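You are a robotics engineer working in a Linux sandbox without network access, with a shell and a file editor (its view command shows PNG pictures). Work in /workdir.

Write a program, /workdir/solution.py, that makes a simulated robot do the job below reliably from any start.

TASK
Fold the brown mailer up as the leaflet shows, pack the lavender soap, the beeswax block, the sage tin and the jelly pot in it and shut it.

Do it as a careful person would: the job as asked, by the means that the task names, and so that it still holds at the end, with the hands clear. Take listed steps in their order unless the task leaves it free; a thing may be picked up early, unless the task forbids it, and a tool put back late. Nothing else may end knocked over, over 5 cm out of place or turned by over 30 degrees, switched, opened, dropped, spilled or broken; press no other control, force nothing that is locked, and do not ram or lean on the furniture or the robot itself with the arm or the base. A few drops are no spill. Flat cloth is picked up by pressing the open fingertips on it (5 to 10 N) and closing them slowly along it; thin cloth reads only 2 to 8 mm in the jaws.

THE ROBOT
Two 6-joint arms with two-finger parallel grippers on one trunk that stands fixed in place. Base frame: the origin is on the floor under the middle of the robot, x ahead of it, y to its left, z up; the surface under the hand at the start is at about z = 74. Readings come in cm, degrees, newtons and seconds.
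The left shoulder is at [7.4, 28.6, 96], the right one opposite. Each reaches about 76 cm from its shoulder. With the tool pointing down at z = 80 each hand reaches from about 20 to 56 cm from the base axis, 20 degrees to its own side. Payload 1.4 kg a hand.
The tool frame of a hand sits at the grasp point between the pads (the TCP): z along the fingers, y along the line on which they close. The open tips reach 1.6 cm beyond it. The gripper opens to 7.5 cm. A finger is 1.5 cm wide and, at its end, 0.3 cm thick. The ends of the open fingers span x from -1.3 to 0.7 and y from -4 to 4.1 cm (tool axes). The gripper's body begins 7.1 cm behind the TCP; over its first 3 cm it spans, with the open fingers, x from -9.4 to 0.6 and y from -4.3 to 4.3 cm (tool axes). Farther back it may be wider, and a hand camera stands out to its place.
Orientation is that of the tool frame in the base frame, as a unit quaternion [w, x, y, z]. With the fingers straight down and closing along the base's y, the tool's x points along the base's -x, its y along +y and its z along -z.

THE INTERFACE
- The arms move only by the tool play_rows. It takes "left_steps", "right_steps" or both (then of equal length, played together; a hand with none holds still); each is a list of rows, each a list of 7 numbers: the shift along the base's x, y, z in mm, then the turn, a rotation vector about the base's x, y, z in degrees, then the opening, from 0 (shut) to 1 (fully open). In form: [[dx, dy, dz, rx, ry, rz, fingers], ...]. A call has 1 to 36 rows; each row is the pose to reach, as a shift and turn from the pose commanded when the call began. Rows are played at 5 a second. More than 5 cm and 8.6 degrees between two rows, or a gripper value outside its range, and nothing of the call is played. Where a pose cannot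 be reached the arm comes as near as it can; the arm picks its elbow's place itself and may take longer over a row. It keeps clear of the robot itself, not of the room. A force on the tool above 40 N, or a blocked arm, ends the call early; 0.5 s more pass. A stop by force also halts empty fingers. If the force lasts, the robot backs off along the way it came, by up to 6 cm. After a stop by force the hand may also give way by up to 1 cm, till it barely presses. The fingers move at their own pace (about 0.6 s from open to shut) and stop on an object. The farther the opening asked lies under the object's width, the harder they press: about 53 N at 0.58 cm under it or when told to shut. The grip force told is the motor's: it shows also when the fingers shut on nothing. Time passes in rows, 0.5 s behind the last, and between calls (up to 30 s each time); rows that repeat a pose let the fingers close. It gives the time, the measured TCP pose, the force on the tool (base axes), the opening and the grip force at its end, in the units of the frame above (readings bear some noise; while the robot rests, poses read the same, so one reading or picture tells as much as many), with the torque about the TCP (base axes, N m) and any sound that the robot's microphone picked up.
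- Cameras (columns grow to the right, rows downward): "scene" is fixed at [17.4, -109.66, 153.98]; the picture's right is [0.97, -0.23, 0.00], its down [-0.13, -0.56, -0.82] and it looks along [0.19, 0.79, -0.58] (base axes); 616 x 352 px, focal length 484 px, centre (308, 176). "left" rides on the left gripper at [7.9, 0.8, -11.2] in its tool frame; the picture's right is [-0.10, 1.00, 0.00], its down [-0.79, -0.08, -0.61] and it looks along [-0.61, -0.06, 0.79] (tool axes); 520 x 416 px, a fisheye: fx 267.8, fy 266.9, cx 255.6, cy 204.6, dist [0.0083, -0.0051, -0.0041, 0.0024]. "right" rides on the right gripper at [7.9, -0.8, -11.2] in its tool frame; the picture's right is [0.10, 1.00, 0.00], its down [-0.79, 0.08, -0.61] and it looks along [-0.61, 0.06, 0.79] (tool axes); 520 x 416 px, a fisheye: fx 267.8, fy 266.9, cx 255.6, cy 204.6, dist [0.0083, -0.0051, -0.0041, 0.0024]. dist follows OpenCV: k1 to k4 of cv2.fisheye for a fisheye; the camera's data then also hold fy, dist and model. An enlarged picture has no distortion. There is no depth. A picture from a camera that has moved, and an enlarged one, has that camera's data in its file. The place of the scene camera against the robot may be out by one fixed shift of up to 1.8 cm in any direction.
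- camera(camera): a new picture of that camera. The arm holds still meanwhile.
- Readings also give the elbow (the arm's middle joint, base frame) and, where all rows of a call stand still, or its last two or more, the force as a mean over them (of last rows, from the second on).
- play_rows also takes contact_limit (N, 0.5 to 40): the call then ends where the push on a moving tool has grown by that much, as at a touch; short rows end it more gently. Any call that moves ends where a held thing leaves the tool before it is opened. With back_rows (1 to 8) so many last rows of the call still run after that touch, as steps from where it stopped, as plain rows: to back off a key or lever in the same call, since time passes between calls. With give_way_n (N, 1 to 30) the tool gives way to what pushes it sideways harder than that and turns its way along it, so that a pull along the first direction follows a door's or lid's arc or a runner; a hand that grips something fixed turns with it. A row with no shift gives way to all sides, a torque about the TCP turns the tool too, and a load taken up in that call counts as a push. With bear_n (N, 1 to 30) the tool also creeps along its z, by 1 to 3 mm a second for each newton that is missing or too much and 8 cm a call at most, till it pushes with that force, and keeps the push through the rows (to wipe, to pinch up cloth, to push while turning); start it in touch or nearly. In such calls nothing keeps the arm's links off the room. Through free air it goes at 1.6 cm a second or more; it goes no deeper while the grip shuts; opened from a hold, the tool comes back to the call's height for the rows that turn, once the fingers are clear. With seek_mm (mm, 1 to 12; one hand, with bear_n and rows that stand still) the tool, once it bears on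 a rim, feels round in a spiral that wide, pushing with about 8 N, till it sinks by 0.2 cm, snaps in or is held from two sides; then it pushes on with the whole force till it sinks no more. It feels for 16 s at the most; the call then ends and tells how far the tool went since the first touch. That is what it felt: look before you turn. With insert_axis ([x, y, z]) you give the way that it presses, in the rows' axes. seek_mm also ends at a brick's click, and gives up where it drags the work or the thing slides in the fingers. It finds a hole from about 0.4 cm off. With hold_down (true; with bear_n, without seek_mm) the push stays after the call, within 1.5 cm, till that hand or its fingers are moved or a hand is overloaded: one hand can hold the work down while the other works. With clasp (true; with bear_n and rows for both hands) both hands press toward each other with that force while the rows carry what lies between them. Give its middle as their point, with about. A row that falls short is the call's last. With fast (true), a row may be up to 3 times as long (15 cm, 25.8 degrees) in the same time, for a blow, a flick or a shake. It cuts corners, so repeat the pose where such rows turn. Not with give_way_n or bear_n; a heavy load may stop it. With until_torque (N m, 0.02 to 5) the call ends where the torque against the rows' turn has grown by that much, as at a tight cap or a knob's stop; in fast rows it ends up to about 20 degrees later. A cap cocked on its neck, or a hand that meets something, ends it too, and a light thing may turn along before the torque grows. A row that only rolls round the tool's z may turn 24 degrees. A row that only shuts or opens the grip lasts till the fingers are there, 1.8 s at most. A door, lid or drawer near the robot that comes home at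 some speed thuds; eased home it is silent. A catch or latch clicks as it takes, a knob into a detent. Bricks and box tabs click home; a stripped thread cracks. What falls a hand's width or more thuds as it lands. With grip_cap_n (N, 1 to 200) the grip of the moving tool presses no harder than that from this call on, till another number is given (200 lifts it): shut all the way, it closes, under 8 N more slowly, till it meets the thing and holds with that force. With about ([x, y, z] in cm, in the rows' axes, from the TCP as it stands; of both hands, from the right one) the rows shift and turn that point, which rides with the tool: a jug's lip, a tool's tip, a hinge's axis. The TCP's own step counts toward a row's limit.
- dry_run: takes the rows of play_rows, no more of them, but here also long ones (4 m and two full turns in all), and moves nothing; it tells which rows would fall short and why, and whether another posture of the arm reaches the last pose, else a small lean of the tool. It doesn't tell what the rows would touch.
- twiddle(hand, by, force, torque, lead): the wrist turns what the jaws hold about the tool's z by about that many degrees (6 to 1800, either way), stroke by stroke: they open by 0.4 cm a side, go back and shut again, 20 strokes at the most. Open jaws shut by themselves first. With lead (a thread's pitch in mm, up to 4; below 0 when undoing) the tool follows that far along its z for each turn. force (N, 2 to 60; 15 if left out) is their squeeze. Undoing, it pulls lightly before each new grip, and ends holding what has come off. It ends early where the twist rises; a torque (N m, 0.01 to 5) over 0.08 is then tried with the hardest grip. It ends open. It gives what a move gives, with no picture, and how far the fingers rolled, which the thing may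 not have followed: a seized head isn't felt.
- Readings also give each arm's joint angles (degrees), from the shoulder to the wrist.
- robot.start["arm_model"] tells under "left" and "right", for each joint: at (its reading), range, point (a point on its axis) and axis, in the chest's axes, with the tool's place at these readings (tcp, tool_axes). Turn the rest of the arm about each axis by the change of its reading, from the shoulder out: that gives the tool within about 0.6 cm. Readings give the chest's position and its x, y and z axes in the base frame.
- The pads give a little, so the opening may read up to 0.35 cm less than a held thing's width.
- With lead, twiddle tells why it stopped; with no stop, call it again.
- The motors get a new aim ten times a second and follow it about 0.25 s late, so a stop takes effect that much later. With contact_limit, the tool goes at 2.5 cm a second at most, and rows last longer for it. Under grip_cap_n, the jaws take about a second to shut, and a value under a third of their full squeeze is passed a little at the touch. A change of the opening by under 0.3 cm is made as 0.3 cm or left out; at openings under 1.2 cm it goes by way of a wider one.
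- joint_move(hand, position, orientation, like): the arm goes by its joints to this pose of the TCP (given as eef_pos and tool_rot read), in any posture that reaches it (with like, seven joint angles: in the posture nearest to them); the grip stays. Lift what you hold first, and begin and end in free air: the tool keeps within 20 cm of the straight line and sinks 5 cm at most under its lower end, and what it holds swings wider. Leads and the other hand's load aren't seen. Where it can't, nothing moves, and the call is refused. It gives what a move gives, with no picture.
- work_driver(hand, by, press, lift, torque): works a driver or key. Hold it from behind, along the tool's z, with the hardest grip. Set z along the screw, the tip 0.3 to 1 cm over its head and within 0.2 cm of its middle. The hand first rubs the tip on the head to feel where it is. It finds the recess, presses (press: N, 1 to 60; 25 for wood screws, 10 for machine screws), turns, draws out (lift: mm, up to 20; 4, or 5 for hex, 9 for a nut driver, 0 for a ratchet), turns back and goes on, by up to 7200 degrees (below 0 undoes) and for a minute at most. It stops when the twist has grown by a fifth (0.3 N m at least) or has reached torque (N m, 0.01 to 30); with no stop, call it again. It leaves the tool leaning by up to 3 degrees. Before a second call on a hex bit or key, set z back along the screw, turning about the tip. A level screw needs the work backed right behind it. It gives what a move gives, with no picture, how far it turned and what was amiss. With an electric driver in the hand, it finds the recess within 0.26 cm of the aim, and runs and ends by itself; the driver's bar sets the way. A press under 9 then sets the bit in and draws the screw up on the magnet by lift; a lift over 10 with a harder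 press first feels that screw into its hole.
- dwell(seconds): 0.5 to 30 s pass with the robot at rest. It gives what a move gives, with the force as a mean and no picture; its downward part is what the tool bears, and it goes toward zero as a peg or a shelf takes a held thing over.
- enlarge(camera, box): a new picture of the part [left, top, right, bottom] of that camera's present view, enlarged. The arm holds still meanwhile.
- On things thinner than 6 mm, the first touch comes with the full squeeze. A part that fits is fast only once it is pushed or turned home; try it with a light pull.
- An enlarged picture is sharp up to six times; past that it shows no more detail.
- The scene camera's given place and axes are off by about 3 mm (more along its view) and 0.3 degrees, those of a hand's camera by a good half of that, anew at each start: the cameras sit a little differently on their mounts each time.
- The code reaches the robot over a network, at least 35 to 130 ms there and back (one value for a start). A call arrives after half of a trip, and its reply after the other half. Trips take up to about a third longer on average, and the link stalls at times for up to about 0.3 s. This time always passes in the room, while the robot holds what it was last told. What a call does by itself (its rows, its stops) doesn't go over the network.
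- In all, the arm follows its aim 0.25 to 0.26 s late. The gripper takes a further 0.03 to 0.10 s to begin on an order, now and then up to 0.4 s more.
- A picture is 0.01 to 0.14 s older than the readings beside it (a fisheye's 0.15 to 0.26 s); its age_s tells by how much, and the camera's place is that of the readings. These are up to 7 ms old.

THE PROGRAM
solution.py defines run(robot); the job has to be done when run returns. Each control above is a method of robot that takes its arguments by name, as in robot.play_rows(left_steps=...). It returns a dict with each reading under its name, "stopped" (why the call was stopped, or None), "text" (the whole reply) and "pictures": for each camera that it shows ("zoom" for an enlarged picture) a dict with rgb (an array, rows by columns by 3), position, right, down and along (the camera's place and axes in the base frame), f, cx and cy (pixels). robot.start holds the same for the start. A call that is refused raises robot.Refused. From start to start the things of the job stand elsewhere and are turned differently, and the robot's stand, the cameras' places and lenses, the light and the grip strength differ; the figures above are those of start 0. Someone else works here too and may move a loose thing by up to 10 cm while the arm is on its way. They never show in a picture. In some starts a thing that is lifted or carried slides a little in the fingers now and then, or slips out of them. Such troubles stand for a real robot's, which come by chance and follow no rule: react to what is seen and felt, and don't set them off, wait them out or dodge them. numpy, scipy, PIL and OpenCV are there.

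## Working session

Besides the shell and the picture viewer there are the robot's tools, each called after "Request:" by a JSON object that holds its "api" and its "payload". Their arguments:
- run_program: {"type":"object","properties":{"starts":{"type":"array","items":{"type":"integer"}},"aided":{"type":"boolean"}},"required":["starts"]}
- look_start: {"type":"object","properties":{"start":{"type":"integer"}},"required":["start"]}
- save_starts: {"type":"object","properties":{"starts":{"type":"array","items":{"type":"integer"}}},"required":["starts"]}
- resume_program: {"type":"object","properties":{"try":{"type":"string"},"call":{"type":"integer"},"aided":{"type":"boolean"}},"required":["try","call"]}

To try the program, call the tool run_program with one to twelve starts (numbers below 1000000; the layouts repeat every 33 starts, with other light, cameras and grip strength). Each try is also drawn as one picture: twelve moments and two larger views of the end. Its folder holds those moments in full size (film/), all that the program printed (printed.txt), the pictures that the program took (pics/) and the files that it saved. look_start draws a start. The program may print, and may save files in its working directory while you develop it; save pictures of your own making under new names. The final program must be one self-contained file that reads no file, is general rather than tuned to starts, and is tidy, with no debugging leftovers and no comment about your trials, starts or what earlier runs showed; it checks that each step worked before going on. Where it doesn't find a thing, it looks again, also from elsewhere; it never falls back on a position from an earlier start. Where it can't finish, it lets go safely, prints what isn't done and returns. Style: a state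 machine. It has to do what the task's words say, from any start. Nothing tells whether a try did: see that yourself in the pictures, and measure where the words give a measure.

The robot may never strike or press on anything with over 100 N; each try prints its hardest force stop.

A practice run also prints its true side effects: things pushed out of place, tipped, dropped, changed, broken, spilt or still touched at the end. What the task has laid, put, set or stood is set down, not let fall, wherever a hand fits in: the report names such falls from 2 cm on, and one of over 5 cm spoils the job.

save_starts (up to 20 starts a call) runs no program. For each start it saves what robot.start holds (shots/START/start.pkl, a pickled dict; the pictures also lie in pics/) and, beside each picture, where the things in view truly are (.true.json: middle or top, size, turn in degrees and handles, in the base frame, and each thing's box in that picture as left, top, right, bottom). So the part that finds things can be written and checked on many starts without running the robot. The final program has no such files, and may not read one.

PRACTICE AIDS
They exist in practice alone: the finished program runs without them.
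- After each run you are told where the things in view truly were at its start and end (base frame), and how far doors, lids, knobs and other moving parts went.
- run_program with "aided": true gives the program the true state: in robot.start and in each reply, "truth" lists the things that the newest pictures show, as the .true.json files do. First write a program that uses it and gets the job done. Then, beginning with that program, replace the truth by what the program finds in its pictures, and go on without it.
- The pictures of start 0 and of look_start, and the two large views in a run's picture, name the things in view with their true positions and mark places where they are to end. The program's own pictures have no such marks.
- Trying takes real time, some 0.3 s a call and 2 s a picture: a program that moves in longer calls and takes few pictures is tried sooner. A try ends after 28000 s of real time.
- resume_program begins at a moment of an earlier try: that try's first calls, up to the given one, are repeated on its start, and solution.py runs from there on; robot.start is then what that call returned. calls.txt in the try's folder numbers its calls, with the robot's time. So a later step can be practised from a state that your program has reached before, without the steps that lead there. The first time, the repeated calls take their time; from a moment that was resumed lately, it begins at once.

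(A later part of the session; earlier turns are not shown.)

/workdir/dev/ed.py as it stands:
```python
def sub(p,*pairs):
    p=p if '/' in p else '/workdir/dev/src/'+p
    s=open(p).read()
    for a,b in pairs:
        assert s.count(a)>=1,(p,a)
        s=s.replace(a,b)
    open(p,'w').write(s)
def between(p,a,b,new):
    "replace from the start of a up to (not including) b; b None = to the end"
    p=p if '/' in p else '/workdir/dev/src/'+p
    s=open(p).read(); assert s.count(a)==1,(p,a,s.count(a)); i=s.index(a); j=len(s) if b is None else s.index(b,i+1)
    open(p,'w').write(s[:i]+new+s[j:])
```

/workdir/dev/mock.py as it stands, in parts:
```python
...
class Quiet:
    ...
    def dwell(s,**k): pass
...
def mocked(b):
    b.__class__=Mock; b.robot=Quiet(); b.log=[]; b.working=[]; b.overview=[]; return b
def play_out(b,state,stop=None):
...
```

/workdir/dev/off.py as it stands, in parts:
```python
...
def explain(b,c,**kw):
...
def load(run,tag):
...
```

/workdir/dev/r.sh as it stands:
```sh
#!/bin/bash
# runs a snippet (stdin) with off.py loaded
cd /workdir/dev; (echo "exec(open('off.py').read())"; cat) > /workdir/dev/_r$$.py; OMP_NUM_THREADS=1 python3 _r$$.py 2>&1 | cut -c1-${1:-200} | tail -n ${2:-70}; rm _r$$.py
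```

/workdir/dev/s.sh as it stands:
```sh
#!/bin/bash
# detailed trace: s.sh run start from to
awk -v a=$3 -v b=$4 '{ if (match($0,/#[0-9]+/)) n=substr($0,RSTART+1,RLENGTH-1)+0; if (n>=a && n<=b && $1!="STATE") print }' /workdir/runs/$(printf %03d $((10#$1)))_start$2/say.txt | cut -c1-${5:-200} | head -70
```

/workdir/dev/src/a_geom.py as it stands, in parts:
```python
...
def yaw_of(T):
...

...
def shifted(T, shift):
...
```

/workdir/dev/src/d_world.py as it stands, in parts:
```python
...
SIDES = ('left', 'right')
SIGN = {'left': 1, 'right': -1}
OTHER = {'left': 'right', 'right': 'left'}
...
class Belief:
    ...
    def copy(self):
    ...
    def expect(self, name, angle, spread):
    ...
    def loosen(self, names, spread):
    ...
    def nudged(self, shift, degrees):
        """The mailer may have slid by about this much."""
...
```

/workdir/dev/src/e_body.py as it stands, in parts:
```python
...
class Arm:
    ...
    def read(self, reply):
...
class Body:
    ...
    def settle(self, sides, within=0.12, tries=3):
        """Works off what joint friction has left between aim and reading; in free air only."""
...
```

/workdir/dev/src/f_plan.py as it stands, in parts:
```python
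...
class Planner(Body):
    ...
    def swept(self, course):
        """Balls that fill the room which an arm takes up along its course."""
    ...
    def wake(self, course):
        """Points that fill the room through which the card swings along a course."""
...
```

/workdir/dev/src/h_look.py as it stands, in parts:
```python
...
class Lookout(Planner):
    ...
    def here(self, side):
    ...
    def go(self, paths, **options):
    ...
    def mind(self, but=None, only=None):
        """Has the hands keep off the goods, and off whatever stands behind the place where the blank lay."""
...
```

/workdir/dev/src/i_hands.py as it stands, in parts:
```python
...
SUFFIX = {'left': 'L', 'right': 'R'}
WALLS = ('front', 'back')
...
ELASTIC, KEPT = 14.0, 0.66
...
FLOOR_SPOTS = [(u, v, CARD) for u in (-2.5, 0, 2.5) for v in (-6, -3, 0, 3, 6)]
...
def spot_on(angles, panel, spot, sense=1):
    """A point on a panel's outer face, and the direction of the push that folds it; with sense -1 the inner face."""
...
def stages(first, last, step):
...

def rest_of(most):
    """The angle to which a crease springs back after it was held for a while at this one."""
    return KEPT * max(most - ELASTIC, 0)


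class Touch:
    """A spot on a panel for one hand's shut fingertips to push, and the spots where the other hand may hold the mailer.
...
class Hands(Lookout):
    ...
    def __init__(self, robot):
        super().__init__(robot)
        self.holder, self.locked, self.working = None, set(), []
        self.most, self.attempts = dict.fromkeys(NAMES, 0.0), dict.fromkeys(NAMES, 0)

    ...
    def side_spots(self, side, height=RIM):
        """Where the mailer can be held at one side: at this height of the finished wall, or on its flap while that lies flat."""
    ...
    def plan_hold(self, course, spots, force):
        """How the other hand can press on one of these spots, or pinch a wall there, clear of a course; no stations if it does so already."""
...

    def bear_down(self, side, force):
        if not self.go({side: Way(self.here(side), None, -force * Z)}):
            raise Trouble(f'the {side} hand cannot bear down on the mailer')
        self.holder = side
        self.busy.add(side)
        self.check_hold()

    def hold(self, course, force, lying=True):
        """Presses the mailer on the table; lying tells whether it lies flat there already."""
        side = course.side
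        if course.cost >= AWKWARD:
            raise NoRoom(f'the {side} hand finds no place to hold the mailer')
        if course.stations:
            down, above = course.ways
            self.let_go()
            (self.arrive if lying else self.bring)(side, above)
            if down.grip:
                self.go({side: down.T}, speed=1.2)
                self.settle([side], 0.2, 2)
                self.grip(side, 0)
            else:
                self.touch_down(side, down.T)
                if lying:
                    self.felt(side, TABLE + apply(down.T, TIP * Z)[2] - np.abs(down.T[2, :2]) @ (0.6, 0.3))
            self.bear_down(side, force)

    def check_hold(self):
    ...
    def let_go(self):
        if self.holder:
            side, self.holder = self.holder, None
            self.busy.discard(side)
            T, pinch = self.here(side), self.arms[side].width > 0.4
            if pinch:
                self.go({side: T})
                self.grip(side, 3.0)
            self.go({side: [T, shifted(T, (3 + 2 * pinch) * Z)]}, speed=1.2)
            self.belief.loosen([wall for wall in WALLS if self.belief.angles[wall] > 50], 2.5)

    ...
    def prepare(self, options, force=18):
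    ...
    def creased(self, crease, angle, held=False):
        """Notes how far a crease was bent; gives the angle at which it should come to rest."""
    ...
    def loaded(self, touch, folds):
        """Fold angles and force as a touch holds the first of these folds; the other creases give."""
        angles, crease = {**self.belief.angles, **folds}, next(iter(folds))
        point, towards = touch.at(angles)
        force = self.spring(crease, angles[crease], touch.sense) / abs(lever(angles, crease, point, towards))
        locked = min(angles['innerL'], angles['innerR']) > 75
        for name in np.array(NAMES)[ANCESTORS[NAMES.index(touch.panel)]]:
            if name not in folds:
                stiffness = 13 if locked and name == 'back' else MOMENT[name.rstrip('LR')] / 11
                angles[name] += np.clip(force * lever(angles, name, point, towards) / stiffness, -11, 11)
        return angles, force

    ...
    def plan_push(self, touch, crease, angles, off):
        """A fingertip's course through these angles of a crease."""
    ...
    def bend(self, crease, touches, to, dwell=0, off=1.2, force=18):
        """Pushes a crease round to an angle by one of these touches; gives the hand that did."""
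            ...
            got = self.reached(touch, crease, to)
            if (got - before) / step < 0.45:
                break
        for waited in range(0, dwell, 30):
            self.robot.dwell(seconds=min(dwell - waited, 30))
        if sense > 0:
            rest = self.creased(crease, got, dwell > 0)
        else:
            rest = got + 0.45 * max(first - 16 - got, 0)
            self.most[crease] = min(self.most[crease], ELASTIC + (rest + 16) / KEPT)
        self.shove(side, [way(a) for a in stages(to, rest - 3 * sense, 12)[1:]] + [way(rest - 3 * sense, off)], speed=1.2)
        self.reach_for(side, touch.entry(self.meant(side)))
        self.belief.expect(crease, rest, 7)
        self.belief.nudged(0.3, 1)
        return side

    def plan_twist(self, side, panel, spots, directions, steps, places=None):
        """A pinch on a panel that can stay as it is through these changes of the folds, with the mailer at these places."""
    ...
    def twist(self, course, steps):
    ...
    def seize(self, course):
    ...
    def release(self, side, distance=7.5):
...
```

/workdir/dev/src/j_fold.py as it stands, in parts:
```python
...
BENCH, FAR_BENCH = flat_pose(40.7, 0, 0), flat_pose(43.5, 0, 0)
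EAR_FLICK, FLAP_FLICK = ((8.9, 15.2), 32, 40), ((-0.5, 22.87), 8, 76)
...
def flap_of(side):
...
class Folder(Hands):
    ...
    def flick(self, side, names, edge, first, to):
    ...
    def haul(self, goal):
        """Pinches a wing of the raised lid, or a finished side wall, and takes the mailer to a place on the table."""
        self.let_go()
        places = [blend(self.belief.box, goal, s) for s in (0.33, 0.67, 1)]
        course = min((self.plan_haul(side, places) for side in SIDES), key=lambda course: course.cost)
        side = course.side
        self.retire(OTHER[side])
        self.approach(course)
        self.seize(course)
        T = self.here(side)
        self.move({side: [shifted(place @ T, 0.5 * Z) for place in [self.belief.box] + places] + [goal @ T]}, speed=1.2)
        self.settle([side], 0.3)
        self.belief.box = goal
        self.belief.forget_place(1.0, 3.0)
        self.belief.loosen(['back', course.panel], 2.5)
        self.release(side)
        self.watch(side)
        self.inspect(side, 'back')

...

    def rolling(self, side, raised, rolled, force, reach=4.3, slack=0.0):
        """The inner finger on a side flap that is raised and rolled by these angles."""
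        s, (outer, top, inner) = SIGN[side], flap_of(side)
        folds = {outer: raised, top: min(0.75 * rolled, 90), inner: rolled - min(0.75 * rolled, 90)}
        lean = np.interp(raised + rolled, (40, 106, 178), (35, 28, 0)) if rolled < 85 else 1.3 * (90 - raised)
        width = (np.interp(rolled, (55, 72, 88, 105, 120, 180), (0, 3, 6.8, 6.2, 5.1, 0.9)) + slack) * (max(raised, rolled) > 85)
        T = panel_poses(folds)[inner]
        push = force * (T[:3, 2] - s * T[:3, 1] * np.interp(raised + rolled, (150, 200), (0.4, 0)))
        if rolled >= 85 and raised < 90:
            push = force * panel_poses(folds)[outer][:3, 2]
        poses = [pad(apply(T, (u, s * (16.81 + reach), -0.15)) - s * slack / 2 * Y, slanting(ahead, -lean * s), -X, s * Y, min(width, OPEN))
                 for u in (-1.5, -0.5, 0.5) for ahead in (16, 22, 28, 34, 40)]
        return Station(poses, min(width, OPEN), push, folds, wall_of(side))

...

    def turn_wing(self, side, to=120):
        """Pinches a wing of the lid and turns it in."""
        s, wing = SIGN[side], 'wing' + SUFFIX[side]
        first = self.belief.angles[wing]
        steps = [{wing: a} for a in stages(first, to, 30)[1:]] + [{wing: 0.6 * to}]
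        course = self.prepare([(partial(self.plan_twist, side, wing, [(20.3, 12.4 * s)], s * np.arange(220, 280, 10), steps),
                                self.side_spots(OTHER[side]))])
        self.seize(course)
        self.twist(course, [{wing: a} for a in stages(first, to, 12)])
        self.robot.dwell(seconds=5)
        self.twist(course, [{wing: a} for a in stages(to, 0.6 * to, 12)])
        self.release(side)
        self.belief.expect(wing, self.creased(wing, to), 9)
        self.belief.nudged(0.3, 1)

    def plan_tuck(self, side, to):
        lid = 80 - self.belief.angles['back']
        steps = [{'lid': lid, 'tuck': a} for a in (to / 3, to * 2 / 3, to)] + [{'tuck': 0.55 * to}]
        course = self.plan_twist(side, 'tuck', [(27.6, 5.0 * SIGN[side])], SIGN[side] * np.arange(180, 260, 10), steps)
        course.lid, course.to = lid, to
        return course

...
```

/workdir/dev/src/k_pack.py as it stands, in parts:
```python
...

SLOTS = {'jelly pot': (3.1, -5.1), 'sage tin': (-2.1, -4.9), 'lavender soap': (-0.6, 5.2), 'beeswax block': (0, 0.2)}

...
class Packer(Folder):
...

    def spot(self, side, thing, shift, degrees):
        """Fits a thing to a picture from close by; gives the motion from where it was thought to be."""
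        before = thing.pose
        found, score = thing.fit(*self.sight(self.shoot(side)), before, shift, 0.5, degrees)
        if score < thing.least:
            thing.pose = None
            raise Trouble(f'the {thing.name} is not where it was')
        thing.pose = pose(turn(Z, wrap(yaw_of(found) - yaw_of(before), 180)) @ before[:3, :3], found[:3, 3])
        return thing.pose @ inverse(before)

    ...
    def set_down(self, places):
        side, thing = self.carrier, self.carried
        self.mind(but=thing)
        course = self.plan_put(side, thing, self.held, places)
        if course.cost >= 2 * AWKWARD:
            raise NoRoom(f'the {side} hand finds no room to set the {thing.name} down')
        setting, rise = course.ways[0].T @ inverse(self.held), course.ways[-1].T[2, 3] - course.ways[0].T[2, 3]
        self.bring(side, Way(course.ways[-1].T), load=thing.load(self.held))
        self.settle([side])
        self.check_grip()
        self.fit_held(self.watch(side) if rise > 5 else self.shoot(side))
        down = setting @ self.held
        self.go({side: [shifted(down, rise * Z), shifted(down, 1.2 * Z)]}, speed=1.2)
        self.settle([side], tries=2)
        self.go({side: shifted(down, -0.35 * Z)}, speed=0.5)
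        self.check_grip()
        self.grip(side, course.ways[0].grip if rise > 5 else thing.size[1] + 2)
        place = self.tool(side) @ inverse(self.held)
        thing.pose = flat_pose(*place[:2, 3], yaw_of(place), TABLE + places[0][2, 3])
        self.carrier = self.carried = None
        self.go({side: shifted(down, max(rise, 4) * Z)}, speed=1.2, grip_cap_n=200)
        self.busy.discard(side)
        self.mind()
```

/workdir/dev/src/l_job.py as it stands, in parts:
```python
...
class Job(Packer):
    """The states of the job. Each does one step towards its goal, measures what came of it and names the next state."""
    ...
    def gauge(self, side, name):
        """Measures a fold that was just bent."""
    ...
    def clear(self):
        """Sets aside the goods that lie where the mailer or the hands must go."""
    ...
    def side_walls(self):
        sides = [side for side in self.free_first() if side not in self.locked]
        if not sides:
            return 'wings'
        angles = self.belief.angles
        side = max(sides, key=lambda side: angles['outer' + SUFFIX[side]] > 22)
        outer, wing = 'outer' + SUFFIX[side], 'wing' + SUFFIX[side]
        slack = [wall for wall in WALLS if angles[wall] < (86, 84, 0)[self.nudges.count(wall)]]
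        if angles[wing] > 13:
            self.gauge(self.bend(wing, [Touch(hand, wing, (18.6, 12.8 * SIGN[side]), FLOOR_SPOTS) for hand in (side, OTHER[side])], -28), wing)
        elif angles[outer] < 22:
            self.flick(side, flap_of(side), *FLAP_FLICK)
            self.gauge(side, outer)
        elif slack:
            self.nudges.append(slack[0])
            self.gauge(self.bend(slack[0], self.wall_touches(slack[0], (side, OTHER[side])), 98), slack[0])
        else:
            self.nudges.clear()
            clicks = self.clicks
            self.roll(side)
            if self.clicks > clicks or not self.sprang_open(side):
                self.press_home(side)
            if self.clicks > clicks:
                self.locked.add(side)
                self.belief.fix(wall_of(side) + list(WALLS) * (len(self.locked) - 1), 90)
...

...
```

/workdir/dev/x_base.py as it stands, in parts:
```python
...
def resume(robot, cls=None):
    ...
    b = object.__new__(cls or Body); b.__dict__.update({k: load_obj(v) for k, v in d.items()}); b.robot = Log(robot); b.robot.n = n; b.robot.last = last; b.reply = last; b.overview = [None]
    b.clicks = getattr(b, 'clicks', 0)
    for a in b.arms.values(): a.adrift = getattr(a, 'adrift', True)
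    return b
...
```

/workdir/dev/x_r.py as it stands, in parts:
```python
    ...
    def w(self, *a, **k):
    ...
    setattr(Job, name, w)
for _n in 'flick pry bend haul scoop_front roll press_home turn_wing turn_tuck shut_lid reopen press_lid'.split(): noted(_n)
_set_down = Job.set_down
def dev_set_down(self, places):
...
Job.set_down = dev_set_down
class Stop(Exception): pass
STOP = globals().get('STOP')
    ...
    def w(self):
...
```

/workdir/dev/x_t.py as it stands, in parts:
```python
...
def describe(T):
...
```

```bash
cd /workdir/dev; ./s.sh 090 10 536 561 190 | grep -vE "^(STATE|route)" | head -20;  ./s.sh 090 3 593 620 190 | grep -vE "^(STATE|route)" | head -20; ./s.sh 090 12 720 757 190 | grep -E "set_down|look" | head -20; sed -n 1,34p x_t.py | cut -c1-250
```

```text
   #536 look r 0.54 [41.1 -0.2] -2.8 wingR 95~1(94)
#537 let_go<take_up<towards l[-2.7 2.9 2.9] lag[0. -0.1 0.2] F[1 0 -1] w0.0 | lid -1
#543 take_up<towards_slot<p r[-15.1 -32.7 0.9] lag[0.6 -0.1 0.1] F[0 0 1] w6.9 | 
#545 grip<take_up<towards_s r[-14.2 -32.8 1.] lag[-0.3 0.1 -0.1] F[1 0 -1] w4.5 | 
#546 grip<take_up<towards_s r[-14.2 -32.8 1.] lag[-0.3 0.1 -0.1] F[0 -2 0] w4.2 | 
#547 grip<take_up<towards_s r[-14.2 -32.8 1.] lag[-0.3 0.1 -0.1] F[0 0 1] w4.2 | 
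#548 take_up<towards_slot<p r[-14.4 -32.7 3.4] lag[-0.1 -0. -0.1] F[-1 -1 -3] w4.2 | POT [-14.3 -32.7   4.3] t0
#551 TRAVEL right True POT [ 2.1 -5.5 10.2] t18
   #554 look r 0.59 [41.1 -0.2] -2.6 topR 90~0(84)
#555 set_down<dev_set_down< r[2.4 -5.2 3.6] lag[0.4 0.3 0.2] F[0 0 0] w4.2 | POT [ 2.3 -5.4  4.5] t18
#558 set_down<dev_set_down< r[2.4 -5.3 2.] lag[0.3 0.2 0.1] F[0 1 0] w4.2 | POT [ 2.3 -5.5  2.8] t18
#559 grip<set_down<dev_set_ r[2.5 -5.2 2.] lag[0.1 0.1 0.1] F[0 0 1] w5.0 | POT [ 2.7 -5.5  2.2] t0
#560 set_down<dev_set_down< r[2.7 -5.1 9.3] lag[0. 0.1 0.4] F[0 0 -1] w5.0 | POT [ 2.4 -5.6  2.2] t0
#536 pack seen0.38/0.4 | lid -1 tR 84(b90) POT in[2.3 -5.9 2.2]
#561 pack !! #566 Tro the sage tin is not where it was @ spot<take_up<towards_slot | tR 84(b90)
   #593 look r 0.76 [40.8 -0.3] -3.7 wingR 98~2(?)
#594 let_go<take_up<towards l[-0. 0.1 3.2] lag[-0. -0.1 0.] F[0 0 -2] w0.0 | 
#595 TRAVEL left True lid 2
#600 take_up<towards_slot<p r[2.9 -38.5 1.1] lag[0.3 -0.1 -0.] F[0 0 0] w6.9 | 
#603 grip<take_up<towards_s r[2.8 -38.5 0.8] lag[0.4 -0.1 0.3] F[1 -1 0] w4.2 | 
#604 grip<take_up<towards_s r[2.8 -38.5 0.8] lag[0.4 -0.1 0.3] F[2 0 2] w4.2 | 
#605 take_up<towards_slot<p r[2.8 -38.5 3.] lag[0.4 -0.1 0.3] F[0 0 -2] w4.2 | POT [  3.4 -38.6   4.2] t1
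#608 TRAVEL right True wingR 94 back 89 POT [ 2.3 -6.2  9.5] t16
   #612 look r 0.63 [40.9 -0.3] -3.8 
#613 set_down<dev_set_down< r[2.4 -5.4 3.5] lag[0.4 0.1 0.1] F[0 1 1] w4.1 | POT [ 2.8 -6.1  3.8] t17
#616 set_down<dev_set_down< r[2.6 -5.5 2.4] lag[0.1 -0. -0.4] F[-2 0 3] w4.1 | POT [ 2.9 -6.1  2.7] t18
#617 grip<set_down<dev_set_ r[2.7 -5.4 2.2] lag[-0. -0. -0.2] F[0 0 2] w5.0 | POT [ 3.2 -6.   2.2] t0
#618 set_down<dev_set_down< r[2.8 -5.6 9.2] lag[-0.1 0.1 0.3] F[0 0 -1] w5.0 | POT [ 2.9 -6.1  2.2] t0
#593 pack seen0.28/0.6 | lid 2 wR 94(b98) POT in[2.4 -6.1 2.2]
#619 pack seen0.34/0.9 | TIN in[-2.2 -4.4 1.5]
   #724 look r 0.51 [40.7 -0.3] -0.6 
#725 set_down<dev_set_down< r[0.1 4.3 2.9] lag[0.4 0.6 0.5] F[0 0 0] w4.4 | SOAP [-0.4  4.3  2.9] t16
#728 set_down<dev_set_down< r[0.5 5.1 2.1] lag[-0.2 -0.3 -0.4] F[-1 -1 3] w4.4 | SOAP [0.2 4.8 2.2] t17
#729 grip<set_down<dev_set_ r[0.4 5.1 1.8] lag[-0.1 -0.2 -0.1] F[1 0 1] w5.1 | SOAP [0.2 5.  1.5] t0
#730 set_down<dev_set_down< r[0.2 4.6 9.1] lag[0.2 0.3 0.2] F[0 -1 -2] w5.1 | SOAP [0.1 4.6 1.5] t0
   #750 look l 0.63 [40.7 -0.2] -0.5 
#751 set_down<dev_set_down< l[0.8 0.1 3.1] lag[-0.3 0.2 -1.] F[-2 0 7] w3.1 | SOAP [0.6 4.3 1.5] t0 BLOCK [0.8 0.3 3.7] t1
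#754 set_down<dev_set_down< l[0.2 -0. 0.8] lag[0.4 0.2 -0.2] F[-2 1 5] w3.1 | SOAP [0.5 3.9 2.8] t72 BLOCK [0.1 0.1 1.3] t0 TIN [-0.6 -5.3  2.9] t55
#755 grip<set_down<dev_set_ l[0.2 -0.1 0.8] lag[0.3 0.3 -0.2] F[-1 -1 3] w3.9 | TIN [-0.6 -6.4  3. ] t56
#756 set_down<dev_set_down< l[0.4 0. 7.8] lag[0.2 0.2 0.3] F[0 0 0] w3.9 | SOAP [0.4 4.1 2.5] t90
import inspect, time
def describe(T):
    z = T[:3, 2]; return '(%d %d c%d)' % (np.degrees(np.arctan2(z[0], -z[2])), np.degrees(np.arctan2(z[1], -z[2])), yaw_of(T))
SEEN = {}
def changes(b):
    m, a = truth_of(b.robot.last); out = []
    if m:
        p = (*m['centre'][:2], m['yaw'] + 90, m['tilt'])
        if np.abs(np.subtract(p, SEEN.get('box', (0,) * 4)) * (1, 1, .2, .2)).max() > .25: SEEN['box'] = p; out.append('BOX %.1f %.1f %d t%d' % p)
    for k, v in a.items():
        if abs(v - SEEN.get(k, 0)) > 1.9: SEEN[k] = v; out.append('%s %d' % (k, round(v)))
    for t in b.robot.last.get('truth', []):
        if not t['name'].startswith('brown') and 'centre' in t:
            p = (*t['centre'], t.get('tilt', 0))
            if np.abs(np.subtract(p, SEEN.get(t['name'], (0,) * 4)) * (1, 1, 1, .1)).max() > .3:
                SEEN[t['name']] = p; out.append('%s %s t%d' % (t['name'].split()[1].upper(), apply(inverse(b.belief.box), t['centre']), p[3]))
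    snd = [l[:90] for l in b.robot.last['text'].split('\n') if re.search('sound|heard|reach|would|click', l)]
    return ' '.join(out + snd + ([str(b.robot.last['stopped'])[:90]] if b.robot.last['stopped'] else []))
def caller():
    return '<'.join('%s' % f.function for f in inspect.stack(0)[2:7] if f.function not in ('go', 'shove', 'move', 'w', 'bring', 'prepare', 'approach', '<lambda>', 'watch', 'dev_shove'))[:22]
def traced(cls, name, after):
    f = getattr(cls, name)
    def w(self, *a, **k):
        t = time.process_time(); r = f(self, *a, **k); after(self, r, time.process_time() - t, *a); return r
    setattr(cls, name, w)
def _move(b, r, t, paths):
    Bi = inverse(b.belief.box); s = ''
    for h in paths:
        if h == getattr(b, 'holder', None) and len(paths) > 1: continue
        p = apply(Bi @ b.tool(h), TIP * Z); s += ' %s%s lag%s F%s w%.1f' % (h[0], p, apply(Bi @ b.aimed(h), TIP * Z) - p, np.round(b.arms[h].force).astype(int), b.arms[h].width)
    say('#%d' % b.robot.n, caller() + re.sub(r' +', ' ', s).replace('[ ', '[').replace(' ]', ']'), '|', changes(b))
def _follow(b, r, t, side, *a):
    c = changes(b)
    if c or not r: say('#%d' % b.robot.n, 'TRAVEL', side, r, c)
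```

```bash
cd /workdir/dev; python3 - <<'E'
from ed import *
sub('i_hands.py',("""def rest_of(most):
""","""def folding(first, last, step):
    \"\"\"The folds named in last, in stages from their first angles on.\"\"\"
    count = len(stages(0, max(abs(last[name] - first[name]) for name in last), step))
    return [{name: first[name] + s * (last[name] - first[name]) for name in last} for s in np.linspace(0, 1, count)]


def rest_of(most):
"""))
between('j_fold.py',"    def turn_wing(self, side, to=120):","    def plan_tuck(self, side, to):",'''    def wring(self, side, far, end):
        """Pinches a wing of the lid, holds it for a while at the far folds, and lets go of it at the others."""
        s = SIGN[side]
        steps = folding(self.belief.angles, far, 30)[1:] + [end]
        planner = partial(self.plan_twist, side, 'wing' + SUFFIX[side], [(20.3, 12.4 * s)], s * np.arange(220, 280, 10), steps)
        course = self.prepare([(planner, spots) for spots in (self.side_spots(OTHER[side]), FLOOR_SPOTS)])
        self.seize(course)
        self.twist(course, folding(self.belief.angles, far, 12))
        self.robot.dwell(seconds=5)
        self.twist(course, folding(far, end, 12))
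        self.release(side)
        self.belief.nudged(0.3, 1)

    def overhang(self, side):
        """How far the lid or its wing juts into the way of a side flap once the back wall is upright."""
        angles = {**self.belief.angles, 'back': 88}
        return 5.65 - min(spot_on(angles, 'wing' + SUFFIX[side], (u, v * SIGN[side]), -1)[0][0] for u, v in ((18, 8.72), (17, 12.5)))

    def straighten(self, side):
        """Bends the lid and one of its wings back into line with the back wall."""
        bent = {name: self.belief.angles[name] for name in ('lid', 'wing' + SUFFIX[side])}
        far = {name: min(angle, -ELASTIC - 2 - 0.7 * angle) for name, angle in bent.items()}
        self.wring(side, {'back': 89, **far}, {'back': 92, **dict.fromkeys(bent, -3)})
        self.belief.expect('back', 86, 4)
        for name in bent:
            self.belief.expect(name, 0, 5)

    def turn_wing(self, side, to=120):
        wing = 'wing' + SUFFIX[side]
        self.wring(side, {wing: to}, {wing: 0.6 * to})
        self.belief.expect(wing, self.creased(wing, to), 9)

''')
sub('l_job.py',("""        outer, wing = 'outer' + SUFFIX[side], 'wing' + SUFFIX[side]
        slack = [wall for wall in WALLS if angles[wall] < (86, 84, 0)[self.nudges.count(wall)]]
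        if angles[wing] > 13:
            self.gauge(self.bend(wing, [Touch(hand, wing, (18.6, 12.8 * SIGN[side]), FLOOR_SPOTS) for hand in (side, OTHER[side])], -28), wing)
        elif angles[outer] < 22:
            self.flick(side, flap_of(side), *FLAP_FLICK)
            self.gauge(side, outer)
""","""        outer = 'outer' + SUFFIX[side]
        slack = [wall for wall in WALLS if angles[wall] < (85, 84, 0)[self.nudges.count(wall)]]
        if angles[outer] < 22:
            self.flick(side, flap_of(side), *FLAP_FLICK)
            self.gauge(side, outer)
        elif self.overhang(side) > (-0.15, 0.1, 0.3, np.inf)[self.nudges.count('lid') + len(self.locked)]:
            self.nudges.append('lid')
            self.straighten(side)
            self.gauge(side, 'lid')
"""))
sub('k_pack.py',("SLOTS = {'jelly pot': (3.1, -5.1), 'sage tin': (-2.1, -4.9), 'lavender soap': (-0.6, 5.2), 'beeswax block': (0, 0.2)}",
"SLOTS = {'jelly pot': (3.5, -5.0), 'sage tin': (-2.3, -5.2), 'lavender soap': (-0.6, 5.5), 'beeswax block': (0, 0.15)}"),
("""        self.go({side: [shifted(down, rise * Z), shifted(down, 1.2 * Z)]}, speed=1.2)
        self.settle([side], tries=2)
""","""        for height in (4.2, 2.0) if rise > 5 else (1.2,):
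            self.go({side: shifted(down, height * Z)}, speed=1.0)
            self.settle([side], tries=2)
"""),
("""        self.go({side: shifted(down, max(rise, 4) * Z)}, speed=1.2, grip_cap_n=200)
        self.busy.discard(side)
        self.mind()
""","""        clear = shifted(down, 2.5 * (Z - down[2, 1] * down[:3, 1]))
        self.go({side: [clear, shifted(clear, (max(rise, 4) - 2.5) * Z)]}, speed=1.0, grip_cap_n=200)
        self.busy.discard(side)
        self.mind()
        self.spot(side, thing, 0.8, 15, 0.5)
        self.mind()
"""),
("""    def spot(self, side, thing, shift, degrees):""","""    def spot(self, side, thing, shift, degrees, clearly=1.0):"""),
("        if score < thing.least:\n            thing.pose = None","        if score < clearly * thing.least:\n            thing.pose = None"))
s=open('x_r.py').read()
a=s.index('_set_down = Job.set_down'); b=s.index('class Stop')
s=s[:a]+s[b:]
s=s.replace("turn_wing turn_tuck","straighten turn_wing turn_tuck")
open('x_r.py','w').write(s)
E
cat o12.py | head -30; grep -n "def settle" -A22 src/e_body.py
```

```text
from off import *
import multiprocessing as mp
def one(i):
    b=load('088_start23',680); b.belief.box=BENCH.copy(); f=fresh(i,Job); b.things=f.things; b.far_end=f.mailer()[:,0].max(); out=[]
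    for g in b.things:
        if g.pose is None: continue
        b.mind(but=g); s,l=b.plan_carry(g,[slot_of(g)])
        if s is None:
            sg=np.sign(g.pose[1,3]); s,l=b.plan_carry(g,[inverse(BENCH)@flat_pose(42,36*sg,10*sg)])
            out.append('%s %s yaw%d -> park %s %s'%(g.name.split()[1],g.pose[:2,3],wrap(yaw_of(g.pose),180),s,l))
        g.pose=BENCH@slot_of(g)
    return i,out
if __name__=='__main__':
    for i,o in mp.Pool(2).map(one,range(33),1):
        if o: print(i,o)
192:    def settle(self, sides, within=0.12, tries=3):
193-        """Works off what joint friction has left between aim and reading; in free air only."""
194-        for _ in range(tries):
195-            plans = {}
196-            for side in sides:
197-                arm = self.arms[side]
198-                distance, angle = gap(self.tool(side), self.aimed(side))
199-                if distance > within or angle > 10 * within:
200-                    miss = arm.aim - arm.q
201-                    pull = arm.lead + miss
202-                    back = (miss * pull < 0.25 * JOINT_FRICTION * np.abs(miss)) & (np.abs(miss) > 0.15)
203-                    lead = np.where(back, np.sign(miss) * 0.7 * JOINT_FRICTION, arm.lead + 0.9 * miss)
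204-                    plans[side] = [(arm.aim, np.clip(lead, -2.5 * JOINT_FRICTION, 2.5 * JOINT_FRICTION), arm.push, arm.grip)]
205-            if not plans:
206-                return
207-            self.play(plans)
208-
209-    def felt(self, side, height):
210-        """The lowest corner of the fingertips rests on something of this height."""
211-        arm = self.arms[side]
212-        corners = apply(self.tool(side), [(x, y * (arm.width / 2 + t), TIP) for x in (-0.6, 0.6) for y in (-1, 1) for t in (0, 0.3)])
213-        lowest = corners[corners[:, 2].argmin()]
214-        miss = height - lowest[2]
```

```bash
cd /workdir/dev; timeout 280 python3 o12.py 2>&1 | cut -c1-200 | tail -20; timeout 280 python3 mock.py 090_start1:294 090_start13:475 090_start17:423 090_start3:361 2>&1 | cut -c1-600
```

```text
23 ['soap [ 25.7 -41.4] yaw22 -> park right 0']
090_start1:294 side_walls  !! NoRoom('the hands find no room') choose:191<prepare:195<wring:278<straighten:295<side_walls:211
090_start13:475 side_walls  !! NoRoom('the hands find no room') choose:191<prepare:195<wring:278<straighten:295<side_walls:211
090_start17:423 side_walls  !! NoRoom('the hands find no room') choose:191<prepare:195<wring:278<straighten:295<side_walls:211
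090_start3:361 side_walls  !! NoRoom('the hands find no room') choose:191<prepare:195<wring:278<straighten:295<side_walls:211
```

```bash
cd /workdir/dev; grep -n "def explain" -A14 off.py | cut -c1-260; sed -n '/^class Planner/,/def route/p' src/f_plan.py | head -120; ./r.sh <<'E' 2>&1 | cut -c1-200 | tail -30
b=load('090_start1',294)
print(b.belief.box[:2,3], yaw_of(b.belief.box))
for side in SIDES:
    s=SIGN[side]; w='wing'+SUFFIX[side]
    far={'back':89,'lid':-24,w:-19}; end={'back':92,'lid':-3,w:-3}
    c=b.plan_twist(side,w,[(20.3,12.4*s),(17.8,12.2*s)],s*np.arange(180,300,10),folding(b.belief.angles,far,30)[1:]+[end])
    print(side,c.cost,c.picks[0]); explain(b,c)
E
```

```text
12:def explain(b,c,**kw):
13-    for st,i in zip(c.stations,c.picks):
14-        Q,room=b.belief.postures(c.side,b.belief.box@st.poses[i:i+1]); C,r=arm_balls(b.belief,c.side,Q,st.grip); need=room_needed(st.grip,len(r))
15-        f=np.minimum(cKDTree(b.mailer(st.folds,st.spare)).query(C[0])[0]-.14,C[0,:,2]-TABLE)-r; k=np.argmin(np.where(need>0,f/np.maximum(need,.01),99))
16-        br=b.arms[c.side].braced(Q,b.belief.box[:3,:3]@st.push); C2=np.concatenate([C,arm_balls(b.belief,c.side,br,st.grip)[0]],1); r2=np.r_[r,r]
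17-        print('   ',*['%s %d'%(a,x) for a,x in st.folds.items() if abs(x-b.belief.angles[a])>3],describe(st.poses[i]),'q',Q[0].round().astype(int),'room %d'%room[0],'free %.1f/%.1f at'%(f[k],need[k]),apply(inverse(b.belief.box),C[0,k]),'plate %.1f'%room_to_
18-def table(b,c,labels,**kw):
19-    C=np.array([b.awkwardness(c.side,st,**kw) for st in c.stations]).T
20-    R=np.array([b.belief.postures(c.side,b.belief.box@st.poses)[1] for st in c.stations]).T
21-    for l,row,r in zip(labels,C,R):
22-        if np.isfinite(row).sum()>=len(row)//2-1: print(l,' '.join('%5.1f'%x if np.isfinite(x) else ('  j%2d'%min(-q,99) if q<=3 else '  hit') for x,q in zip(row,r)))
23-class Fake:
24-    def __init__(s,i): s.start=load_start(i); s.n=0; s.last=s.start
25-def fresh(i,cls=None):
26-    b=(cls or Hands)(Fake(i)); T=start_truth(i); b.belief.box=true_box(T); b.things=make_things()
class Planner(Body):
    """Chooses poses and routes that keep clear of the mailer, the other things and the robot."""

    def __init__(self, robot):
        super().__init__(robot)
        self.cloud = np.array([[200.0, 0, 0]])

    def balls(self, side, Q=None, width=None):
        arm = self.arms[side]
        Q = np.vstack([arm.q, arm.braced(arm.aim, arm.push)]) if Q is None else Q
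        centres, radii = arm_balls(self.belief, side, Q, arm.width if width is None else width)
        balls = np.c_[centres.reshape(-1, 3), np.tile(radii, len(centres))]
        return balls[balls[:, 3] > 0.5]

    def swept(self, course):
        """Balls that fill the room which an arm takes up along its course."""
        box, balls = self.belief.box, []
        for way in course.ways:
            q = self.belief.postures(course.side, box @ way.T[None])[0]
            balls.append(self.balls(course.side, np.vstack([q, self.arms[course.side].braced(q, box[:3, :3] @ way.push)]), way.grip))
        balls = np.vstack(balls)
        return balls[np.unique(np.round(balls * (1, 1, 1, 10)), axis=0, return_index=True)[1]]

    def mailer(self, folds=None, spare=(), place=None):
        return mailer_points(self.belief.box if place is None else place, {**self.belief.angles, **(folds or {})},
                             [name for name in NAMES if name not in spare])

    def wake(self, course):
        """Points that fill the room through which the card swings along a course."""
        marks = [{**self.belief.angles, **station.folds} for station in course.stations]
        points = np.vstack([self.mailer({name: a[name] + s * (b[name] - a[name]) for name in a})
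                            for a, b in zip(marks, marks[1:]) if a != b for s in np.linspace(0, 1, 7)] + [self.mailer()])
        return points[np.unique(np.round(points) @ (1, 1e3, 1e6), return_index=True)[1]]

    def awkwardness(self, side, station, others=NOTHING, cloud=NOTHING[:, :3], wanted=True):
        """For each pose of a station, a cost that grows as it nears the joints' ends, the things, the robot or other balls."""
        arm, box = self.arms[side], self.belief.box if station.place is None else station.place
        Q, room = self.belief.postures(side, box @ station.poses)
        braced = arm.braced(Q, box[:3, :3] @ station.push)
        room = np.minimum(room, arm.chain.room(braced) + 2)
        total = np.full(len(Q), np.inf)
        i = np.flatnonzero((room > 3) & np.isfinite(station.dislike) & wanted)
        if not len(i):
            return total
        centres, radii = arm_balls(self.belief, side, Q[i], station.grip)
        need = room_needed(station.grip, len(radii))
        k = need > 0
        card = tree_of(np.vstack([self.mailer(station.folds, station.spare, box), cloud]))
        free = np.minimum(room_to(card, centres[:, k], radii[k] + CARD / 2, 2 * need[k]), centres[:, k, 2] - TABLE - radii[k])
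        cost = penalty(room[i] / 14) + penalty((free / need[k]).min(axis=1)) + station.dislike[i]
        keep = cost < max(cost.min(), AWKWARD) + 2
        i, cost, centres = i[keep], cost[keep], centres[keep]
        free = room_to(tree_of(self.cloud), centres, radii)
        cost += penalty((free / np.maximum(need, 0.4)).min(axis=1))
        centres, radii = np.concatenate([centres, arm_balls(self.belief, side, braced[i], station.grip)[0]], axis=1), np.r_[radii, radii]
        cost += penalty((room_to_plate(centres, radii) - self.plate_margin) / 2)
        for part in np.array_split(np.argsort(cost), 1 + len(i) * len(others) // 200000):
            if cost[part[0]] < total.min():
                total[i[part]] = cost[part] + penalty((room_between(centres[part], radii, others) - 1.5) / 3)
        return total

    def plan_rigid(self, side, stations, **surroundings):
        """The course that takes the same pose of each station, with the least awkwardness."""
        costs = []
        for station in stations:
            costs.append(self.awkwardness(side, station, wanted=np.isfinite(costs[-1]) if costs else True, **surroundings))
        best = int(np.argmin(np.mean(costs, axis=0) + np.max(costs, axis=0)))
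        return Course(side, stations, [best] * len(stations), max(cost[best] for cost in costs))

    def plan_supple(self, side, stations, **surroundings):
        """The course with the least awkwardness and turning in all."""
        costs = [self.awkwardness(side, station, **surroundings) for station in stations]
        usable = [np.argsort(cost)[:max(1, min(500, np.isfinite(cost).sum()))] for cost in costs]
        quats = [Rot.from_matrix(station.poses[i, :3, :3]).as_quat() for station, i in zip(stations, usable)]
        total, came = costs[0][usable[0]], []
        for k in range(1, len(stations)):
            turned = 2 * np.degrees(np.arccos(np.minimum(np.abs(quats[k - 1] @ quats[k].T), 1)))
            paths = total[:, None] + (turned / 32) ** 2 + np.maximum(turned - 35, 0)
            came.append(paths.argmin(axis=0))
            total = paths.min(axis=0) + costs[k][usable[k]]
        chain = [int(total.argmin())]
        for step in reversed(came):
            chain.insert(0, step[chain[0]])
        picks = [i[k] for i, k in zip(usable, chain)]
        return Course(side, stations, picks, max(total.min() / len(stations), *(cost[i] for cost, i in zip(costs, picks))))

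    def route(self, side, way, load=None):
[41.6  0.2] -2.913708117427083
left inf 0
    (-7 0 c-89) q [ 16  66  13 104  87 100] room -90 free 4.2/1.3 at [10.2  4.7 30. ] plate 17.0  dis 0.0 cost inf
    (-7 0 c-89) q [ 16  59  40  85  87 100] room 3 free -0.7/1.3 at [10.6  4.5 25. ] plate 18.2  dis 0.0 cost 24.2
    back 80 lid -6 wingL -9 (-16 0 c-99) q [ 15  75  13 104  86  89] room -90 free 0.9/1.3 at [ 8.9  5.2 24. ] plate 15.8  dis 0.0 cost inf
    back 89 lid -24 wingL -19 (-25 0 c-107) q [ 14  78  13 109  84  79] room -90 free 3.0/1.2 at [ 9.9 13.  17. ] plate 15.4  dis 0.0 cost inf
    back 92 lid -3 wingL -3 (-1 0 c-92) q [17 41 70 66 89 98] room 19 free -0.7/1.3 at [ 6.   4.5 25.5] plate 20.8  dis 0.0 cost 21.3
    back 92 lid -3 wingL -3 (-1 0 c-92) q [17 41 61 75 89 98] room 13 free 3.3/1.3 at [ 6.1  4.5 29.5] plate 20.8  dis 0.0 cost 0.3
right inf 0
    (-7 0 c-93) q [ 24  68  13 106  85 -58] room -90 free -1.1/1.3 at [10.4 -5.9 23.1] plate 15.1  dis 0.0 cost inf
    (-7 0 c-93) q [ 25  73  13 100  85 -57] room -90 free -1.2/1.3 at [ 9.5 -8.5 24.5] plate 14.0  dis 0.0 cost inf
    back 80 lid -6 wingR -7 (-16 0 c-82) q [ 23  75  13 107  82 -71] room -90 free -1.0/1.3 at [10.6 -8.1 19.2] plate 13.9  dis 0.0 cost inf
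    back 89 lid -24 wingR -19 (-25 0 c-72) q [ 22  77  13 112  78 -84] room -90 free 0.5/1.5 at [13.7 -9.5 25.6] plate 13.6  dis 0.0 cost inf
    back 92 lid -3 wingR -3 (-1 0 c-87) q [ 28  50  55  75  88 -61] room 12 free -1.3/1.3 at [ 6.2 -8.  25.3] plate 18.4  dis 0.0 cost 91.6
    back 92 lid -3 wingR -3 (-1 0 c-87) q [ 27  51  44  85  88 -61] room 2 free 0.6/1.3 at [ 8.1 -4.1 23.9] plate 18.2  dis 0.0 cost inf
```

```bash
cd /workdir/dev; cp old/src_090/j_fold.py old/src_090/i_hands.py src/; python3 - <<'E'
from ed import *
sub('i_hands.py',("""        locked = min(angles['innerL'], angles['innerR']) > 75
""","""        braced = touch.sense < 0 or len(self.locked) == 2
"""),("13 if locked and name == 'back'","13 if braced and name == 'back'"),
("rest = got + 0.45 * max(first - 16 - got, 0)","rest = got + 9 + 0.4 * max(first - ELASTIC - got, 0)"),
("        self.holder, self.locked, self.working = None, set(), []\n","        self.holder, self.pinches, self.locked, self.working = None, False, set(), []\n"),
("""    def bear_down(self, side, force):""","""    def bear_down(self, side, force, pinches=False):"""),
("        self.holder = side\n","        self.holder, self.pinches = side, pinches\n"),
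("            self.bear_down(side, force)\n","            self.bear_down(side, force, down.grip > 0)\n"),
("""            T, pinch = self.here(side), self.arms[side].width > 0.4
            if pinch:
""","""            T = self.here(side)
            if self.pinches:
"""),("(3 + 2 * pinch) * Z)]}, speed=1.2)","(3 + 2 * self.pinches) * Z)]}, speed=1.2)"))
sub('j_fold.py',("""    def rolling(self, side,""",'''    def overhang(self, side):
        """How far the lid's edge and its wing jut into the way of a side flap."""
        return [5.65 - spot_on(self.belief.angles, 'wing' + SUFFIX[side], (u, v * SIGN[side]), -1)[0][0] for u, v in ((18, 8.72), (17, 12.5))]

    def straighten(self, side):
        """Bends the lid or its wing back from a side flap, while the other hand keeps the back wall upright by its ear."""
        s, wing = SIGN[side], 'wing' + SUFFIX[side]
        name, spot = ('lid', (21.5, 6 * s)) if self.belief.angles['lid'] > 0.7 * self.belief.angles[wing] else (wing, (18.6, 12.8 * s))
        ear = [(u, -9.5 * s, 4.7) for u in (1.6, 2.4)]
        self.bend(name, [Touch(side, name, spot, ear)], -ELASTIC - 4 - 0.7 * self.belief.angles[name], 5)
        self.belief.loosen(['back', 'lid'], 4)
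        return name

    def rolling(self, side,'''))
sub('l_job.py',("""        elif self.overhang(side) > (-0.15, 0.1, 0.3, np.inf)[self.nudges.count('lid') + len(self.locked)]:
            self.nudges.append('lid')
            self.straighten(side)
            self.gauge(side, 'lid')
""",""),
("""        else:
            self.nudges.clear()
""","""        elif max(self.overhang(side)) > (-0.15, 0.1, 0.2, 0.4, np.inf)[self.nudges.count('lid') + len(self.locked)]:
            self.nudges.append('lid')
            self.gauge(side, self.straighten(side))
        else:
            self.nudges.clear()
"""))
E
timeout 280 python3 mock.py 090_start1:339 090_start13:513 090_start17:462 090_start3:451 2>&1 | cut -c1-400
```

```text
090_start1:339 side_walls h32.3 !! NoRoom('the left hand finds no place to hold the mailer') hold:144<hold:28<prepare:190<bend:266<straighten:215<side_walls:214
090_start13:513 side_walls h50.1 !! NoRoom('the left hand finds no place to hold the mailer') hold:144<hold:28<prepare:190<bend:266<straighten:215<side_walls:214
090_start17:462 side_walls h63.1 !! NoRoom('the left hand finds no place to hold the mailer') hold:144<hold:28<prepare:190<bend:266<straighten:215<side_walls:214
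090_start3:451 side_walls h0.9 !! AttributeError("'Mock' object has no attribute 'pinches'") let_go:169<hold:147<hold:28<prepare:190<roll:249<roll:24<side_walls:218
```

```bash
cd /workdir/dev; sed -i 's/b.working=\[\]; b.overview=\[\]/b.working=[]; b.pinches=getattr(b,"pinches",False); b.overview=[]/' mock.py; sed -i "s/    b.clicks = getattr(b, 'clicks', 0)/    b.clicks = getattr(b, 'clicks', 0); b.pinches = getattr(b, 'pinches', False)/" x_base.py; ./r.sh <<'E' 2>&1 | cut -c1-200 | tail -40
b=load('090_start13',513)
side='right'; s=-1
for spot in ((21.5,6*s),(22.5,7.5*s),(22.5,9.5*s)):
  for u in (1.6,):
    t=Touch(side,'lid',spot,[(u,9.5,4.7)]); t.sense=-1
    c=b.plan_push(t,'lid',stages(14,-26,24),1.2); print(spot,c.cost,[describe(w.T) for w in c.ways])
    b.holder=None
    h=b.plan_hold(c,t.holds,18); print(h.cost); explain(b,h,others=b.swept(c),cloud=b.wake(c))
E
```

```text
(21.5, -6) 0.11203425121794426 ['(70 0 c-93)', '(70 0 c-93)', '(70 0 c-93)', '(70 0 c-93)', '(70 0 c-93)']
68.44640940688765
    (42 0 c180) q [ 37  26 125  -7 112  23] room 50 free -0.0/1.3 at [ 2.9  6.9 15.5] plate 5.4 arm -1.0 dis 0.3 cost 68.4
    (42 0 c180) q [ 37  19 122   4 112  23] room 53 free -0.9/1.3 at [ 2.9  6.9 20. ] plate 11.6 arm 0.7 dis 0.0 cost 61.4
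(22.5, -7.5) 0.11109102607619496 ['(70 0 c-93)', '(70 0 c-93)', '(70 0 c-93)', '(70 0 c-93)', '(70 0 c-93)']
56.66361661168281
    (42 0 c180) q [ 37  26 125  -7 112  23] room 50 free -0.0/1.3 at [ 2.9  6.9 15.5] plate 5.4 arm 0.3 dis 0.3 cost 30.5
    (42 0 c180) q [ 37  19 122   4 112  23] room 53 free -0.9/1.3 at [ 2.9  6.9 20. ] plate 11.6 arm 1.3 dis 0.0 cost 56.7
(22.5, -9.5) 0.10967783538421642 ['(70 0 c-93)', '(70 0 c-93)', '(70 0 c-93)', '(70 0 c-93)', '(70 0 c-93)']
52.16971234926535
    (42 0 c180) q [ 37  26 125  -7 112  23] room 50 free -0.0/1.3 at [ 2.9  6.9 15.5] plate 5.4 arm 2.3 dis 0.3 cost 17.8
    (42 0 c180) q [ 37  19 122   4 112  23] room 53 free -0.9/1.3 at [ 2.9  6.9 20. ] plate 11.6 arm 3.1 dis 0.0 cost 52.2
```

```bash
cd /workdir/dev; for a in "1 98 120" "13 264 302" "17 188 226" "10 126 150"; do echo "== $a"; ./s.sh 090 $a 170 | grep -E "^#[0-9]+ bend|plan.*supple" ; done; ./r.sh <<'E' 2>&1 | cut -c1-200 | tail -40
for run,tag in (('090_start13',288),('090_start17',214),('090_start1',120),('090_start13',496)):
  b=load(run,tag); b.holder=None
  if tag!=496: b.belief.expect('back',68,1); b.belief.expect('lid',0,1); b.most['back']=120
  for box in (b.belief.box.copy(),FAR_BENCH):
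    b.belief.box=box; out=[]
    for side in SIDES:
      for panel,u in (('back',11.2),('lid',14),('lid',17)):
        t=Touch(side,panel,(u,8.2*SIGN[side]),b.side_spots(OTHER[side]),sidelong=True)
        c=b.plan_push(t,'back',stages(b.belief.angles['back']-2,98 if tag==496 else 150,24),3)
        out.append('%s%g %.1f/%.1f'%(side[0],u,c.cost,b.plan_hold(c,t.holds,28).cost if c.cost<9 else 99))
    print(run,tag,box[:2,3],*out)
E
```

```text
== 1 98 120
#110 bend<crease r[17.2 -8.6 5.] lag[-0.2 0.3 -0.4] F[-4 -1 2] w0.0 | 
#111 bend r[-2.2 -8.1 6.] lag[-0.7 0.2 -0.4] F[2 -2 5] w0.0 | backearL -6 backearR -5
#112 bend r[-2.5 -8.1 5.3] lag[-0.8 0.2 -0.6] F[2 -3 6] w0.0 | backearL -10 backearR -11
#115 bend r[10.9 -8.2 10.7] lag[-0.2 -0. -0.2] F[-6 1 1] w0.0 | backearL -8 backearR -2 lid 12 back 88
== 13 264 302
#280 bend<crease r[16.9 -8.4 4.6] lag[-0. -0. -0.3] F[-4 1 1] w0.0 | 
#281 bend r[-2.7 -7.9 6.] lag[0. -0.1 -0.4] F[2 -1 5] w0.0 | backearL -6 backearR -6 lid 17
#284 bend r[11.2 -8. 10.6] lag[0. -0. -0.1] F[-2 2 1] w0.0 | backearL -2 backearR -1 lid 5 back 84
#293 bend<crease r[10.7 -7.9 10.9] lag[-0.1 -0. -0.] F[-3 1 1] w0.0 | 
#294 bend r[-3. -7.8 5.3] lag[-0.6 -0.2 -0.7] F[2 -3 5] w0.0 | backearL -8 backearR -8
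#295 bend r[-3.6 -7.6 4.8] lag[-0.7 -0.4 -0.9] F[3 -2 7] w0.0 | backearL -15 backearR -14
#298 bend r[10.2 -7.9 11.4] lag[-0.1 -0.1 -0.3] F[-1 1 0] w0.0 | backearL -5 backearR -8 lid 14 back 88
== 17 188 226
#206 bend<crease r[17.4 -8.9 4.8] lag[-0.4 0.5 -0.4] F[-5 0 1] w0.0 | BOX 43.4 -4.5 -3 t2 outerL 2 wingR 13 frontearL 2
#207 bend r[-2.7 -8. 5.6] lag[-0.2 0.1 -0.1] F[2 -1 4] w0.0 | BOX 43.3 -4.5 -3 t0 wingR 11 outerL 0 backearL -6 backearR -6
#210 bend r[10.8 -8.1 10.3] lag[0. -0.1 0.1] F[-5 1 0] w0.0 | backearL -2 backearR -1 lid 8 back 85
#218 bend<crease r[10.2 -8.2 11.1] lag[0.1 -0.1 -0.3] F[-3 1 1] w0.0 | 
#219 bend r[-3.1 -8. 4.7] lag[-0.3 0.1 -0.3] F[1 -1 5] w0.0 | backearL -9 backearR -8
#222 bend r[10.1 -8. 11.1] lag[-0.1 -0.2 -0.2] F[-6 1 0] w0.0 | backearL -2 backearR -1 lid 15 back 87
== 10 126 150
#142 bend<crease l[17.2 9.6 5.1] lag[-0.3 -1.1 -0.2] F[-2 2 0] w0.0 | BOX 34.9 4.3 -29 t3 frontearR 2
#143 bend l[-1.9 8.3 6.] lag[-0.9 -0.1 -0.4] F[4 -1 5] w0.0 | BOX 34.5 4.7 -27 t0 backearR -6 wingR 1 backearL -5
#144 bend l[-2.2 8.2 5.6] lag[-1.1 -0.1 -0.9] F[3 -1 6] w0.0 | backearR -11 backearL -12
#147 bend l[10.9 8.4 10.8] lag[0. 0. -0.2] F[-6 -1 1] w0.0 | backearL -8 lid 4 back 88
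090_start13 288 [35.2 -8.8] l11.2 0.4/0.8 l14 0.5/0.8 l17 0.5/0.7 r11.2 0.4/0.6 r14 0.3/0.6 r17 0.3/0.6
090_start13 288 [43.5  0. ] l11.2 0.4/0.5 l14 0.4/0.6 l17 0.5/0.7 r11.2 0.4/0.5 r14 0.4/0.5 r17 0.4/0.5
090_start17 214 [43.7 -4.2] l11.2 0.5/0.5 l14 0.5/0.5 l17 0.5/0.5 r11.2 0.4/0.6 r14 0.4/0.6 r17 0.4/0.7
090_start17 214 [43.5  0. ] l11.2 0.4/0.5 l14 0.4/0.6 l17 0.5/0.5 r11.2 0.4/0.5 r14 0.4/0.5 r17 0.4/0.5
090_start1 120 [42.7  6.7] l11.2 0.5/0.5 l14 0.5/0.6 l17 0.5/0.5 r11.2 0.4/0.6 r14 0.3/0.6 r17 0.3/0.6
090_start1 120 [43.5  0. ] l11.2 0.4/0.6 l14 0.4/0.5 l17 0.4/0.6 r11.2 0.4/0.5 r14 0.4/0.5 r17 0.5/0.5
090_start13 496 [41.  0.] l11.2 0.4/2.1 l14 0.3/2.1 l17 0.4/2.2 r11.2 0.3/0.2 r14 0.3/0.2 r17 0.3/0.2
090_start13 496 [43.5  0. ] l11.2 0.4/2.5 l14 0.4/3.0 l17 0.4/3.7 r11.2 0.4/0.2 r14 0.3/0.2 r17 0.4/0.2
```

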